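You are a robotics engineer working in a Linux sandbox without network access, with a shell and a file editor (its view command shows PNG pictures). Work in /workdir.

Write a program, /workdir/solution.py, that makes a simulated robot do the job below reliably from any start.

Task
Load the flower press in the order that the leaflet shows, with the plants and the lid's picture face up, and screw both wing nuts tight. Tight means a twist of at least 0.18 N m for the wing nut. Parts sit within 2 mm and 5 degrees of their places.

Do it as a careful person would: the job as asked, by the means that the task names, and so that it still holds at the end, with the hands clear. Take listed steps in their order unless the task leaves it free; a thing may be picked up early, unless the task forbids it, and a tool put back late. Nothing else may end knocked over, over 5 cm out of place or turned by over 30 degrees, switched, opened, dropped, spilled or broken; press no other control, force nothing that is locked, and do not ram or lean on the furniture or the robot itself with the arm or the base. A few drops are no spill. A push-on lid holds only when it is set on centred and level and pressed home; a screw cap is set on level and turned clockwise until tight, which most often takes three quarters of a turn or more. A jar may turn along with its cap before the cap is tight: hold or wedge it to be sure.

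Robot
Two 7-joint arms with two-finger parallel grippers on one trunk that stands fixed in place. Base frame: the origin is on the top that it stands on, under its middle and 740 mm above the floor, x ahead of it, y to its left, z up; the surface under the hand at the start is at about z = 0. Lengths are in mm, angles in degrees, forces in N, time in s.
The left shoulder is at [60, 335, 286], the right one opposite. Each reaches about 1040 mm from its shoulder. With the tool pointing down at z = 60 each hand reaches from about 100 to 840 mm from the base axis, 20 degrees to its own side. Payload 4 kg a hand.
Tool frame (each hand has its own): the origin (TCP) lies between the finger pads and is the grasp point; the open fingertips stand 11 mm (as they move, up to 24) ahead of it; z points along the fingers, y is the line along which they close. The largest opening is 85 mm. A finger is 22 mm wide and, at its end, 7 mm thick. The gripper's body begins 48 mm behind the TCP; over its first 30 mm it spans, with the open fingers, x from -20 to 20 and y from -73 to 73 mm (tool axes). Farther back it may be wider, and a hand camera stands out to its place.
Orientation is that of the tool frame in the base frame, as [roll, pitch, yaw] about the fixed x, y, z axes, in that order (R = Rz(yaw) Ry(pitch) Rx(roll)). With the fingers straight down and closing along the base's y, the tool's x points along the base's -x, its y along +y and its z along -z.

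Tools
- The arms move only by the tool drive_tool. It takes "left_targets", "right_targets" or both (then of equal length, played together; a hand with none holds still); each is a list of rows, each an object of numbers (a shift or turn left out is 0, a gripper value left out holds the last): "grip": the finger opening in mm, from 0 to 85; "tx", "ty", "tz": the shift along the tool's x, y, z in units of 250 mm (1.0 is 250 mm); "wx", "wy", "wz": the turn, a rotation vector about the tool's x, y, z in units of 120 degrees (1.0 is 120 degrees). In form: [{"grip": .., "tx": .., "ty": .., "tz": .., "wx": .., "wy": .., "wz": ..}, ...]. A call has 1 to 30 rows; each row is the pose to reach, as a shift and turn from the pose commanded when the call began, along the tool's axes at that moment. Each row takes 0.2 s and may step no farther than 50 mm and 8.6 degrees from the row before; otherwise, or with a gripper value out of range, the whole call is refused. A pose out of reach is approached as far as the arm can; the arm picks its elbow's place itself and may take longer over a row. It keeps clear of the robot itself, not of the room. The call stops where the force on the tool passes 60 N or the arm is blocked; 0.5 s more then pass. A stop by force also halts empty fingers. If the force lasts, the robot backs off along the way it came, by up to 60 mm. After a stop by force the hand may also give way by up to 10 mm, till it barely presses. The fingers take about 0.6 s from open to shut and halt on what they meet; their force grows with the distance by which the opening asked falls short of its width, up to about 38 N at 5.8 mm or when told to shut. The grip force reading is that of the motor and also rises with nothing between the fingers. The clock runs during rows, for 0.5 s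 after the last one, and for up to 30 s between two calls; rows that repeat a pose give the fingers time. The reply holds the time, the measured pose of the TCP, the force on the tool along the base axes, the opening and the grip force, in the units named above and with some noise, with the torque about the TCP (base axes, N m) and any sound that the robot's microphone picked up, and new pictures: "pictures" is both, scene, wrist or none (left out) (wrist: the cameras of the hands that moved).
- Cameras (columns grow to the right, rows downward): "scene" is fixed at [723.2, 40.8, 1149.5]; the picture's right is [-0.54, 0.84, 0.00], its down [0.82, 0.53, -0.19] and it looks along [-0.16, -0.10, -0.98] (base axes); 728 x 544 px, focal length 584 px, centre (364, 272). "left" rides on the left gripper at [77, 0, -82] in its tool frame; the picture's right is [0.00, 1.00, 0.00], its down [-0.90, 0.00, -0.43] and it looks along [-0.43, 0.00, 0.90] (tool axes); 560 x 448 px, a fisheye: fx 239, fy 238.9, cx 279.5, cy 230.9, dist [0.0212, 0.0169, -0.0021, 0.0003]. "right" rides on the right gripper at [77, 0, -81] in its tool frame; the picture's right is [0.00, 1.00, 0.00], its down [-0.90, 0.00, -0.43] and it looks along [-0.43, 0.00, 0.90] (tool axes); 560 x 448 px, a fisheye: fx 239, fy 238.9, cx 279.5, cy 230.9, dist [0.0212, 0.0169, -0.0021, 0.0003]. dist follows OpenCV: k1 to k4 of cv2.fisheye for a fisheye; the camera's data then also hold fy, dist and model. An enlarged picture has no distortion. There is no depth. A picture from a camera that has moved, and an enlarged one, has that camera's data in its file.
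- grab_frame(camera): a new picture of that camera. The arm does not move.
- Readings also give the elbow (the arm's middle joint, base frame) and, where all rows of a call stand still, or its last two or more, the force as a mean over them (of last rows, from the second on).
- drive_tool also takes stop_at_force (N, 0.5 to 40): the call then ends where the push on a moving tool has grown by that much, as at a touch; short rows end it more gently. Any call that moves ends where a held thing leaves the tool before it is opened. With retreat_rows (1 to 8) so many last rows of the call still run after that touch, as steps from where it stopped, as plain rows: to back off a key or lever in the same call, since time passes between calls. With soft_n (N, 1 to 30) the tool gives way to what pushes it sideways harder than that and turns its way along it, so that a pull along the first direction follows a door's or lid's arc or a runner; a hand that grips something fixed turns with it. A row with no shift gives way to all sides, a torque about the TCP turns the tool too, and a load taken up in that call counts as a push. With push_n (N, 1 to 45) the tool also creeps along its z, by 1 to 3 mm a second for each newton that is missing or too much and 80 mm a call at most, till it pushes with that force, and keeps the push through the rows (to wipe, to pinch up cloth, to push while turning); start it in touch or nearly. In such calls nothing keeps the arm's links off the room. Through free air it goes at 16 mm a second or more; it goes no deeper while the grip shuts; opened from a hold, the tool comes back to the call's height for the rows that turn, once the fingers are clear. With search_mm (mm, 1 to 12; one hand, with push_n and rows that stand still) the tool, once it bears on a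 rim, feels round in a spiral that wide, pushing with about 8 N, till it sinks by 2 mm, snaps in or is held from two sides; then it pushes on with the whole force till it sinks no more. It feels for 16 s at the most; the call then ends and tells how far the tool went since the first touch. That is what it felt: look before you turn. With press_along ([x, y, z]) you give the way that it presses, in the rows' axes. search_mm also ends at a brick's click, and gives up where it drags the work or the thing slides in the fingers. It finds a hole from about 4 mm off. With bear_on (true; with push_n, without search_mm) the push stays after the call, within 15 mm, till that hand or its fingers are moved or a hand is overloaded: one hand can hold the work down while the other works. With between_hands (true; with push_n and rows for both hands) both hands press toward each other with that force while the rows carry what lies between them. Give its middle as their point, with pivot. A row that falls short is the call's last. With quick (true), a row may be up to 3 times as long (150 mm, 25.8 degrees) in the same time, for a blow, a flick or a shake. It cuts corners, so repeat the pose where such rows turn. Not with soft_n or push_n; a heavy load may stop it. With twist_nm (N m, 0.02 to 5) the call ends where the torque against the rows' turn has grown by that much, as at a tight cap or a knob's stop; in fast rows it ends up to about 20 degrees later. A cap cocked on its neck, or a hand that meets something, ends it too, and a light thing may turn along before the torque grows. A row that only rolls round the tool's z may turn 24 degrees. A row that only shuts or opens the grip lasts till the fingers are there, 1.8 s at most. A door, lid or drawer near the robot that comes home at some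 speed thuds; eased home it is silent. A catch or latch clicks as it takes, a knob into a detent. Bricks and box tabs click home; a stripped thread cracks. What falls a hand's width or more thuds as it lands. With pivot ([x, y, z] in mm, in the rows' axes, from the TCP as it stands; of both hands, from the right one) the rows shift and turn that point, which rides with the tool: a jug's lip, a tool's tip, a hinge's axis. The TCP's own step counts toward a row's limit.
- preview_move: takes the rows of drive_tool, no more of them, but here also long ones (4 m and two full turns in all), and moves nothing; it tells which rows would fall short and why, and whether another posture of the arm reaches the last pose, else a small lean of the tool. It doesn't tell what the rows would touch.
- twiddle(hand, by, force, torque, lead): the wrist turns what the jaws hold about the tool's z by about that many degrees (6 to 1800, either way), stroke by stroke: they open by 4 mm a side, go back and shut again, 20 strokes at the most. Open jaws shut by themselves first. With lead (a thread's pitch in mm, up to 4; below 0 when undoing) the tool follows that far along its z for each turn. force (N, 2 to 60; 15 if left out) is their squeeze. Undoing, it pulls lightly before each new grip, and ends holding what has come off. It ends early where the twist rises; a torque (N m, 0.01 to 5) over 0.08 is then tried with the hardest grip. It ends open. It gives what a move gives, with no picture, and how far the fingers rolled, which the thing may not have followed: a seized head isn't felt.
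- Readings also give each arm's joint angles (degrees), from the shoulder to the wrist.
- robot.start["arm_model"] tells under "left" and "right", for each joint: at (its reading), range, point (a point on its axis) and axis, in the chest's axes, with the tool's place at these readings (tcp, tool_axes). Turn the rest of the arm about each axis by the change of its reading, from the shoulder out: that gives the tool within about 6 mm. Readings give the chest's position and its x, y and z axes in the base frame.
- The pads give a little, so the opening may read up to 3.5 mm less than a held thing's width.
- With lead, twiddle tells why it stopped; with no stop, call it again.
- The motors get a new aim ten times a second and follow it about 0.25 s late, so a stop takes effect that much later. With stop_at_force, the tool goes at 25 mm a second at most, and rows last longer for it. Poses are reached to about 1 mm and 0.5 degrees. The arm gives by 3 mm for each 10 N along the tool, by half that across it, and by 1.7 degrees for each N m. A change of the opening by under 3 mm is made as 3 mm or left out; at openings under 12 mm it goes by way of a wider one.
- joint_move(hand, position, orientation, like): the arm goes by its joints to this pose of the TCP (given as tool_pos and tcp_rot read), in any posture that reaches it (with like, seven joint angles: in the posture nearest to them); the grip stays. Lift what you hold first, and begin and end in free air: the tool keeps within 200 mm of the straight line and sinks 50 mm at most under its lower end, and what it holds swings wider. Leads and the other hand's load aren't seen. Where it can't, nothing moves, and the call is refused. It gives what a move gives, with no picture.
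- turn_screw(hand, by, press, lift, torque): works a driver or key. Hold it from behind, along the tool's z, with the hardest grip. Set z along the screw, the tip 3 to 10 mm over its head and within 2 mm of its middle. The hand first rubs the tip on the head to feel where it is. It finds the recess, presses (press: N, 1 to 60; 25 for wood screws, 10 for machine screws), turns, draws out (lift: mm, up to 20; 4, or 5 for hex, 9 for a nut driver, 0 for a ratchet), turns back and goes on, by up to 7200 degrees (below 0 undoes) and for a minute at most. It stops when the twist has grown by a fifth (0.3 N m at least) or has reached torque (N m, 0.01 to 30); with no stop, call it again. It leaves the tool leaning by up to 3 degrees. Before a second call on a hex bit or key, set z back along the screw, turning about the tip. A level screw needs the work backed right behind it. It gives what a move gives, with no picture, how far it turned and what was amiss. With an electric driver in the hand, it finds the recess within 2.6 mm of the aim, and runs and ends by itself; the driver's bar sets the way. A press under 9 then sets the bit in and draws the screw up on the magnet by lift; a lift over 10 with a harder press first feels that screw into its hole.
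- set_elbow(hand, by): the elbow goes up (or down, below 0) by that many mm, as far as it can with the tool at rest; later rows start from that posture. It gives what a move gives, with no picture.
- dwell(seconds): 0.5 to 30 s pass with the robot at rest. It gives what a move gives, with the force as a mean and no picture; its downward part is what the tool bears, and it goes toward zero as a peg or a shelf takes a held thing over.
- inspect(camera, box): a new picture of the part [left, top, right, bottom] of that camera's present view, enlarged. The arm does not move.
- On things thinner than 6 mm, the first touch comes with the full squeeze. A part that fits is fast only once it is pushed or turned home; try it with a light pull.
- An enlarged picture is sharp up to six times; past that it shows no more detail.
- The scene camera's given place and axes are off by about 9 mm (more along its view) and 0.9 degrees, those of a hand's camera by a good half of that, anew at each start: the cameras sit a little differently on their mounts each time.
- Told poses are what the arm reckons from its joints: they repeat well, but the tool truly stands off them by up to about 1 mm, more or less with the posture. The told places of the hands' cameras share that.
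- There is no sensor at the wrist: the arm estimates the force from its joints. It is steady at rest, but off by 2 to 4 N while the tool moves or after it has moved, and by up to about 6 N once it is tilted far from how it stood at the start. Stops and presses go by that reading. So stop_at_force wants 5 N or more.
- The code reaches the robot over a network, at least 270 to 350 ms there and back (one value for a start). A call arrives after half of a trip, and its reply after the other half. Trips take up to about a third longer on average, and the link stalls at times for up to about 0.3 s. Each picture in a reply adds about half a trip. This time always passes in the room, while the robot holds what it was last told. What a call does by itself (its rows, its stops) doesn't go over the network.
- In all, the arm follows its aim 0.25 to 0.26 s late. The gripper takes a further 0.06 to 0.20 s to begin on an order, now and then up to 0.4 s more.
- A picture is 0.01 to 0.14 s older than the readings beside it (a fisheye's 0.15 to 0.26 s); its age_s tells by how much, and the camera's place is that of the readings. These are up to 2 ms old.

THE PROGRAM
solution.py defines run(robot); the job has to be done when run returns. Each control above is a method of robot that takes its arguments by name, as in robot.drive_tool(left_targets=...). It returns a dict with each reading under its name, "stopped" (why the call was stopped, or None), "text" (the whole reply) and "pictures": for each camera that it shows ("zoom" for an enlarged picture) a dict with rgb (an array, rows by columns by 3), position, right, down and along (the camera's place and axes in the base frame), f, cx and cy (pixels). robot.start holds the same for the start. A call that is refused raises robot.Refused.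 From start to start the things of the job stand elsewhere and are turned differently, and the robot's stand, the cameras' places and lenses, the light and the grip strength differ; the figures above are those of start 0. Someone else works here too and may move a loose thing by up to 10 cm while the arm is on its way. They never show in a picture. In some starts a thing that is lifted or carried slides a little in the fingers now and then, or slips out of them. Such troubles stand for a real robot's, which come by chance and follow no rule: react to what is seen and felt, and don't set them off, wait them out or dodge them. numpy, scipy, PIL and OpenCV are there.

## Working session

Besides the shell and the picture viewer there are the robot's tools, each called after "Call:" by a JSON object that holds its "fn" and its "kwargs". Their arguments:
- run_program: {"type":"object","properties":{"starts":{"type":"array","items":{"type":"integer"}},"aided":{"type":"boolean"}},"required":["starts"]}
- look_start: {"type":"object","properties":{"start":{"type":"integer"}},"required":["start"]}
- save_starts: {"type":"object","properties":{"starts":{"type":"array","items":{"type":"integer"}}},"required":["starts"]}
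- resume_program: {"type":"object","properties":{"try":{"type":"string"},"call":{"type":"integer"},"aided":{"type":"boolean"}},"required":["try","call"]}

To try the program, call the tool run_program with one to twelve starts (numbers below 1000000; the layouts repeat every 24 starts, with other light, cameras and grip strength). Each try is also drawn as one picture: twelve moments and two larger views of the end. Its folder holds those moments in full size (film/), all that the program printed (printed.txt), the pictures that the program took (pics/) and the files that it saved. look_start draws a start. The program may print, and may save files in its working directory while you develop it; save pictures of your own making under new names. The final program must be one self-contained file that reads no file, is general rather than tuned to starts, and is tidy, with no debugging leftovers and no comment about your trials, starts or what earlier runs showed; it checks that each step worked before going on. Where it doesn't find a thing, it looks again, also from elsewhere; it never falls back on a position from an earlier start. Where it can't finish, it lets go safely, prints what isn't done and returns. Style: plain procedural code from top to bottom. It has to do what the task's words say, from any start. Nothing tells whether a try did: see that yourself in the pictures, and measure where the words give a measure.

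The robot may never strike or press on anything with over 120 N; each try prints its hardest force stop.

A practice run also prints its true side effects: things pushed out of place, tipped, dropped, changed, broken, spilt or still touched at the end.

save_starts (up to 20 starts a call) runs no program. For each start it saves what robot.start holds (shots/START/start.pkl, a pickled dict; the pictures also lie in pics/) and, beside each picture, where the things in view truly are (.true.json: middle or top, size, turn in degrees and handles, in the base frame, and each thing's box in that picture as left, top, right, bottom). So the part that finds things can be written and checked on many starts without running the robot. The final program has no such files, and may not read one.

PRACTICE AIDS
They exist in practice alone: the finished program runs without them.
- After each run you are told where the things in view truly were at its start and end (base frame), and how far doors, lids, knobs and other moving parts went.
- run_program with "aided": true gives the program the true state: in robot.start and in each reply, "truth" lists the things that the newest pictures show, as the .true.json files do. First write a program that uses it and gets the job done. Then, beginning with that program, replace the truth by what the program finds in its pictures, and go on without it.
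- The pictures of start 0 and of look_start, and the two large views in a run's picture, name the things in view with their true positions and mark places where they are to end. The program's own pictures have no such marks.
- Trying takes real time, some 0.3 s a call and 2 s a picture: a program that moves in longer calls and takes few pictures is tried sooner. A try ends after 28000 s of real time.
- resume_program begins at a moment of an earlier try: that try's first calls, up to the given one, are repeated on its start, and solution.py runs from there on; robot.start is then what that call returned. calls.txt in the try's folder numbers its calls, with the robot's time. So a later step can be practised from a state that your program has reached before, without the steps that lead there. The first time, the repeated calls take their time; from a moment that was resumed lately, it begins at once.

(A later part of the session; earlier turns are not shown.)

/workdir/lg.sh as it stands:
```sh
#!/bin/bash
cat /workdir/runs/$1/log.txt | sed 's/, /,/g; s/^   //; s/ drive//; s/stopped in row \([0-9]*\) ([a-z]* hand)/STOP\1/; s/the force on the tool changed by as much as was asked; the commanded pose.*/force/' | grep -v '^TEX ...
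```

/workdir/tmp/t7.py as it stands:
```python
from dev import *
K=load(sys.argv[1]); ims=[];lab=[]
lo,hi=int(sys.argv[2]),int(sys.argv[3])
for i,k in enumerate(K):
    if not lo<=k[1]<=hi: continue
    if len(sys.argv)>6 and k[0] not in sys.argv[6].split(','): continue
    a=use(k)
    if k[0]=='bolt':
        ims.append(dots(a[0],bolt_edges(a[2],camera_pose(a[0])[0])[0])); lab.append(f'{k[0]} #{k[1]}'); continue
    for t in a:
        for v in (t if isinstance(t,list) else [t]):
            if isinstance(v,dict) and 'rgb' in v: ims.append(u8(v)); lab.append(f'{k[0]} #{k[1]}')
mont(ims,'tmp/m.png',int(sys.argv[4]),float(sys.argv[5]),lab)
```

```bash
cd /workdir; ./lg.sh 032_start101 190 | awk '/^#42[3-9] /{s=1} /^#43[2-9] /{s=0} s' ; echo ...;  ./lg.sh 032_start101 190 | awk '/^#49[3-9] /{s=1} /^#529 /{s=0} s' | grep -v try | cut -c1-170; grep -n "def leaning" -A12 parts/*.py; grep -n "def release_press" -A14 parts/*.py; grep -n "def let_go" -A12 parts/*.py
```

```text
#424 l [440.5,450.9,230.7] [-179.9,-0.1,-110.0] F[-1.6,-1.3,0.0] M[0.51,-0.25,0.04] w85.3/0.0 J[-4,17,18,102,-6,62,134]  
#425 r [421.1,-71.8,126.5] [-179.8,-0.1,59.4] F[-1.5,0.0,1.1] M[-0.09,-0.38,-0.02] w72.3/0.0 J[50,31,22,103,-15,49,38]  
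[426 653s]   press? [460.03 -11.76  50.12] 0.97 0.11
#427 r [413.3,-84.7,82.9] [-179.6,-37.9,59.3] F[-0.7,-0.4,3.6] M[-0.19,0.17,0.05] w72.3/0.1 J[-23,51,-59,138,-35,-26,83]  
#428 r [413.8,-84.7,57.9] [-179.6,-37.9,59.2] F[-0.1,0.0,1.6] M[-0.12,0.08,0.17] w72.8/0.2 J[-22,57,-58,139,-32,-31,85] {'stop_at_force': 8} 
#429 r [414.0,-84.8,58.1] [-179.7,-37.9,59.3] F[-0.2,0.1,2.8] M[-0.09,0.13,0.05] w54.1/43.6 J[-22,57,-58,139,-32,-31,85]  
#430 l [506.0,133.7,105.0] [179.8,0.0,-90.3] F[-1.8,1.1,0.2] M[-0.13,-0.27,0.04] w85.3/0.2 J[34,37,16,95,-13,50,78]  
[431 664s] bolt [-0.53 -0.08 -0.  ] 0.6
...
#493 l [502.0,57.7,88.9] [-180.0,0.2,62.3] F[-2.8,-0.3,3.2] M[0.33,-0.43,0.07] w3.6/39.7 J[58,49,48,90,-40,60,-62]  
#494 l [502.2,57.7,88.8] [179.8,0.1,20.0] F[-2.2,-0.7,0.7] M[0.16,-0.18,0.08] w3.1/39.7 J[53,46,38,90,-32,56,-26] {'twist_nm': 0.42} STOP7: the torque grew by the amount 
#495 l [502.3,57.6,88.8] [179.6,0.0,15.1] F[0.3,-2.8,-0.6] M[0.19,-0.17,0.6] w3.6/39.5 J[52,45,36,90,-31,55,-22]  
#496 l [502.1,57.7,88.6] [179.7,0.0,14.4] F[-1.2,-0.7,-0.7] M[0.28,-0.28,0.19] w44.7/0.0 J[52,45,36,90,-31,55,-21]  
[496 840s] stopped 52.84 0.41 44.7
#497 l [501.5,58.4,107.1] [179.9,-0.1,-80.9] F[-1.7,-0.1,-1.0] M[0.13,-0.45,0.05] w44.7/0.1 J[39,40,12,88,-10,53,58]  
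#498 l [500.7,57.5,106.6] [-179.8,0.2,-117.5] F[-0.8,0.5,-0.9] M[-0.04,-0.23,0.05] w44.7/0.0 J[33,40,2,88,-1,52,87]  
#500 l [501.8,57.7,107.8] [179.9,0.1,62.4] F[0.1,-0.7,-0.7] M[0.19,-0.1,0.17] w44.7/0.1 J[59,47,49,89,-39,62,-63]  
[501 850s] on bolt [ 0.36  2.83 -8.22] 44.46 8.07 0.39
#502 r [413.9,-84.8,58.5] [-179.7,-38.0,59.0] F[-0.2,0.2,3.8] M[-0.3,0.24,0.08] w72.3/0.1 J[-22,57,-58,139,-32,-32,84]  
#503 r [413.9,-84.6,128.8] [-179.7,-38.0,58.9] F[-0.3,0.9,1.8] M[-0.21,-0.02,0.0] w72.3/0.1 J[-25,39,-59,136,-40,-14,82]  
#504 set_e r [414.0,-84.6,128.8] [-179.6,-38.0,58.9] F[0.5,-0.4,2.5] M[-0.07,0.14,0.16] w72.3/0.1 J[6,25,-14,137,60,-22,-22] {'hand': 'right','by': 300} 
TEXT right hand out of reach,approached as far as the arm can: row 1
#505 r [437.7,-450.4,230.7] [-179.9,-0.4,109.8] F[0.3,-1.4,1.3] M[0.15,-0.02,0.08] w72.3/0.0 J[-3,17,20,102,173,-62,-46]  
#506 set_e l [501.5,58.0,107.4] [179.9,0.1,62.2] F[-0.5,-0.4,-0.8] M[0.15,-0.21,0.06] w44.7/0.1 J[43,40,20,88,-16,54,-81] {'hand': 'left','by': 300} 
TEXT left hand out of reach,approached as far as the arm can: row 1
#507 l [517.6,43.6,145.0] [179.9,0.1,-36.0] F[-0.9,0.6,0.5] M[0.15,-0.31,0.04] w84.8/0.1 J[29,40,-6,80,4,60,1]  
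#508 l [536.1,30.6,160.2] [-179.9,0.0,-134.4] F[-1.0,-0.7,0.2] M[0.34,-0.28,0.05] w84.8/0.0 J[17,45,-30,73,23,68,86]  
#509 l [541.7,26.6,165.3] [-179.9,0.1,-164.8] F[-1.0,0.4,-0.3] M[0.12,-0.11,-0.02] w84.8/0.1 J[14,47,-37,71,28,71,114]  
#517 l [508.5,137.1,106.0] [179.9,0.0,-89.6] F[-2.0,-0.8,-0.2] M[0.19,-0.4,0.06] w84.8/0.1 J[11,39,-19,94,15,50,54]  
#519 l [443.9,122.0,105.6] [179.9,0.0,-89.7] F[-0.3,-0.5,0.0] M[0.25,0.07,0.02] w84.8/0.0 J[15,34,-19,104,15,45,48]  
#521 l [574.3,122.9,105.1] [179.7,0.0,-89.7] F[-1.3,-0.5,0.4] M[0.13,-0.24,0.0] w84.8/0.1 J[12,46,-18,79,15,58,57]  
#523 l [508.8,66.7,105.7] [179.9,0.0,-89.7] F[-1.0,1.8,0.0] M[-0.1,-0.17,0.07] w84.8/0.1 J[19,42,-18,87,15,54,48]  
[524 907s] part nut [501.69  58.37  61.54] 0.24 0.24 0.63
#525 l [437.8,450.6,230.5] [-179.9,0.0,-109.7] F[-0.9,-0.1,-0.4] M[-0.01,-0.26,-0.01] w84.8/0.0 J[-37,18,-24,101,8,62,119]  
#526 r [420.8,-71.6,126.3] [-179.8,0.0,59.2] F[-1.2,-0.3,2.6] M[0.16,-0.21,0.09] w72.3/0.1 J[56,32,30,103,159,-50,-137]  
[527 926s]   press? [458.54 -11.02  50.45] 1.0 0.08
#528 r [411.4,-83.6,83.6] [-179.5,-38.0,58.4] F[-1.5,-0.5,3.4] M[-0.03,-0.11,0.03] w72.3/0.0 J[-26,58,-68,138,133,34,-84]  
parts/70_stack.py:123:def leaning(hand, angle):
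parts/70_stack.py-124-    """The tool's axes at the hand's end of the press, shutting across it and leaning away from the other end."""
parts/70_stack.py-125-    return down(heading(-end_for(hand) * state["press"][1][:, 0])) @ turn(angle * Y)
parts/70_stack.py-126-
parts/70_stack.py-127-
parts/70_stack.py-128-def release_press():
parts/70_stack.py-129-    while state["holding"]:
parts/70_stack.py-130-        hand = state["holding"].pop()
parts/70_stack.py-131-        let_go(hand, min(state["width"][hand] + 18, 85), 70)
parts/70_stack.py-132-
parts/70_stack.py-133-
parts/70_stack.py-134-def shift_press(shift):
parts/70_stack.py-135-    """Slide the press sideways by its bolts, with one hand on each."""
parts/70_stack.py:128:def release_press():
parts/70_stack.py-129-    while state["holding"]:
parts/70_stack.py-130-        hand = state["holding"].pop()
parts/70_stack.py-131-        let_go(hand, min(state["width"][hand] + 18, 85), 70)
parts/70_stack.py-132-
parts/70_stack.py-133-
parts/70_stack.py-134-def shift_press(shift):
parts/70_stack.py-135-    """Slide the press sideways by its bolts, with one hand on each."""
parts/70_stack.py-136-    park(HANDS[1])
parts/70_stack.py-137-    for hand in HANDS:
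parts/70_stack.py-138-        if sight_bolt(hand, 110):
parts/70_stack.py-139-            state["holding"].append(hand)
parts/70_stack.py-140-            grasp = backed_off((at_height(bolt_tip(end_for(hand)), 49), leaning(hand, 28)), tip_reach(6))
parts/70_stack.py-141-            travel(hand, raised(grasp, 22), 110, grip=20)
parts/70_stack.py-142-            move(hand, grasp, step=4, stop_at_force=6)
parts/70_stack.py:194:def let_go(hand, opening, rise=45.0):
parts/70_stack.py-195-    set_grip(hand, opening)
parts/70_stack.py-196-    move(hand, raised(state["aim"][hand], 8), raised(state["aim"][hand], rise), step=20)
parts/70_stack.py-197-
parts/70_stack.py-198-
parts/70_stack.py-199-def reach_down(hand, grasp, touch):
parts/70_stack.py-200-    """Line up over a grasp and advance to it along the fingers; with touch, on to the ground."""
parts/70_stack.py-201-    settle(hand, backed_off(grasp, 16), 0.65, 3)
parts/70_stack.py-202-    move(hand, backed_off(state["aim"][hand], -16 - 5 * touch), step=4, stop_at_force=6)
parts/70_stack.py-203-
parts/70_stack.py-204-
parts/70_stack.py-205-def pull_out(hand, held):
parts/70_stack.py-206-    """Draw a plate that is held by its end that way, to where its middle is within reach."""
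```

```bash
cd /workdir; python3 tmp/t7.py 032_start101 500 665 8 0.36 on,part
```

```text
(no output)
```

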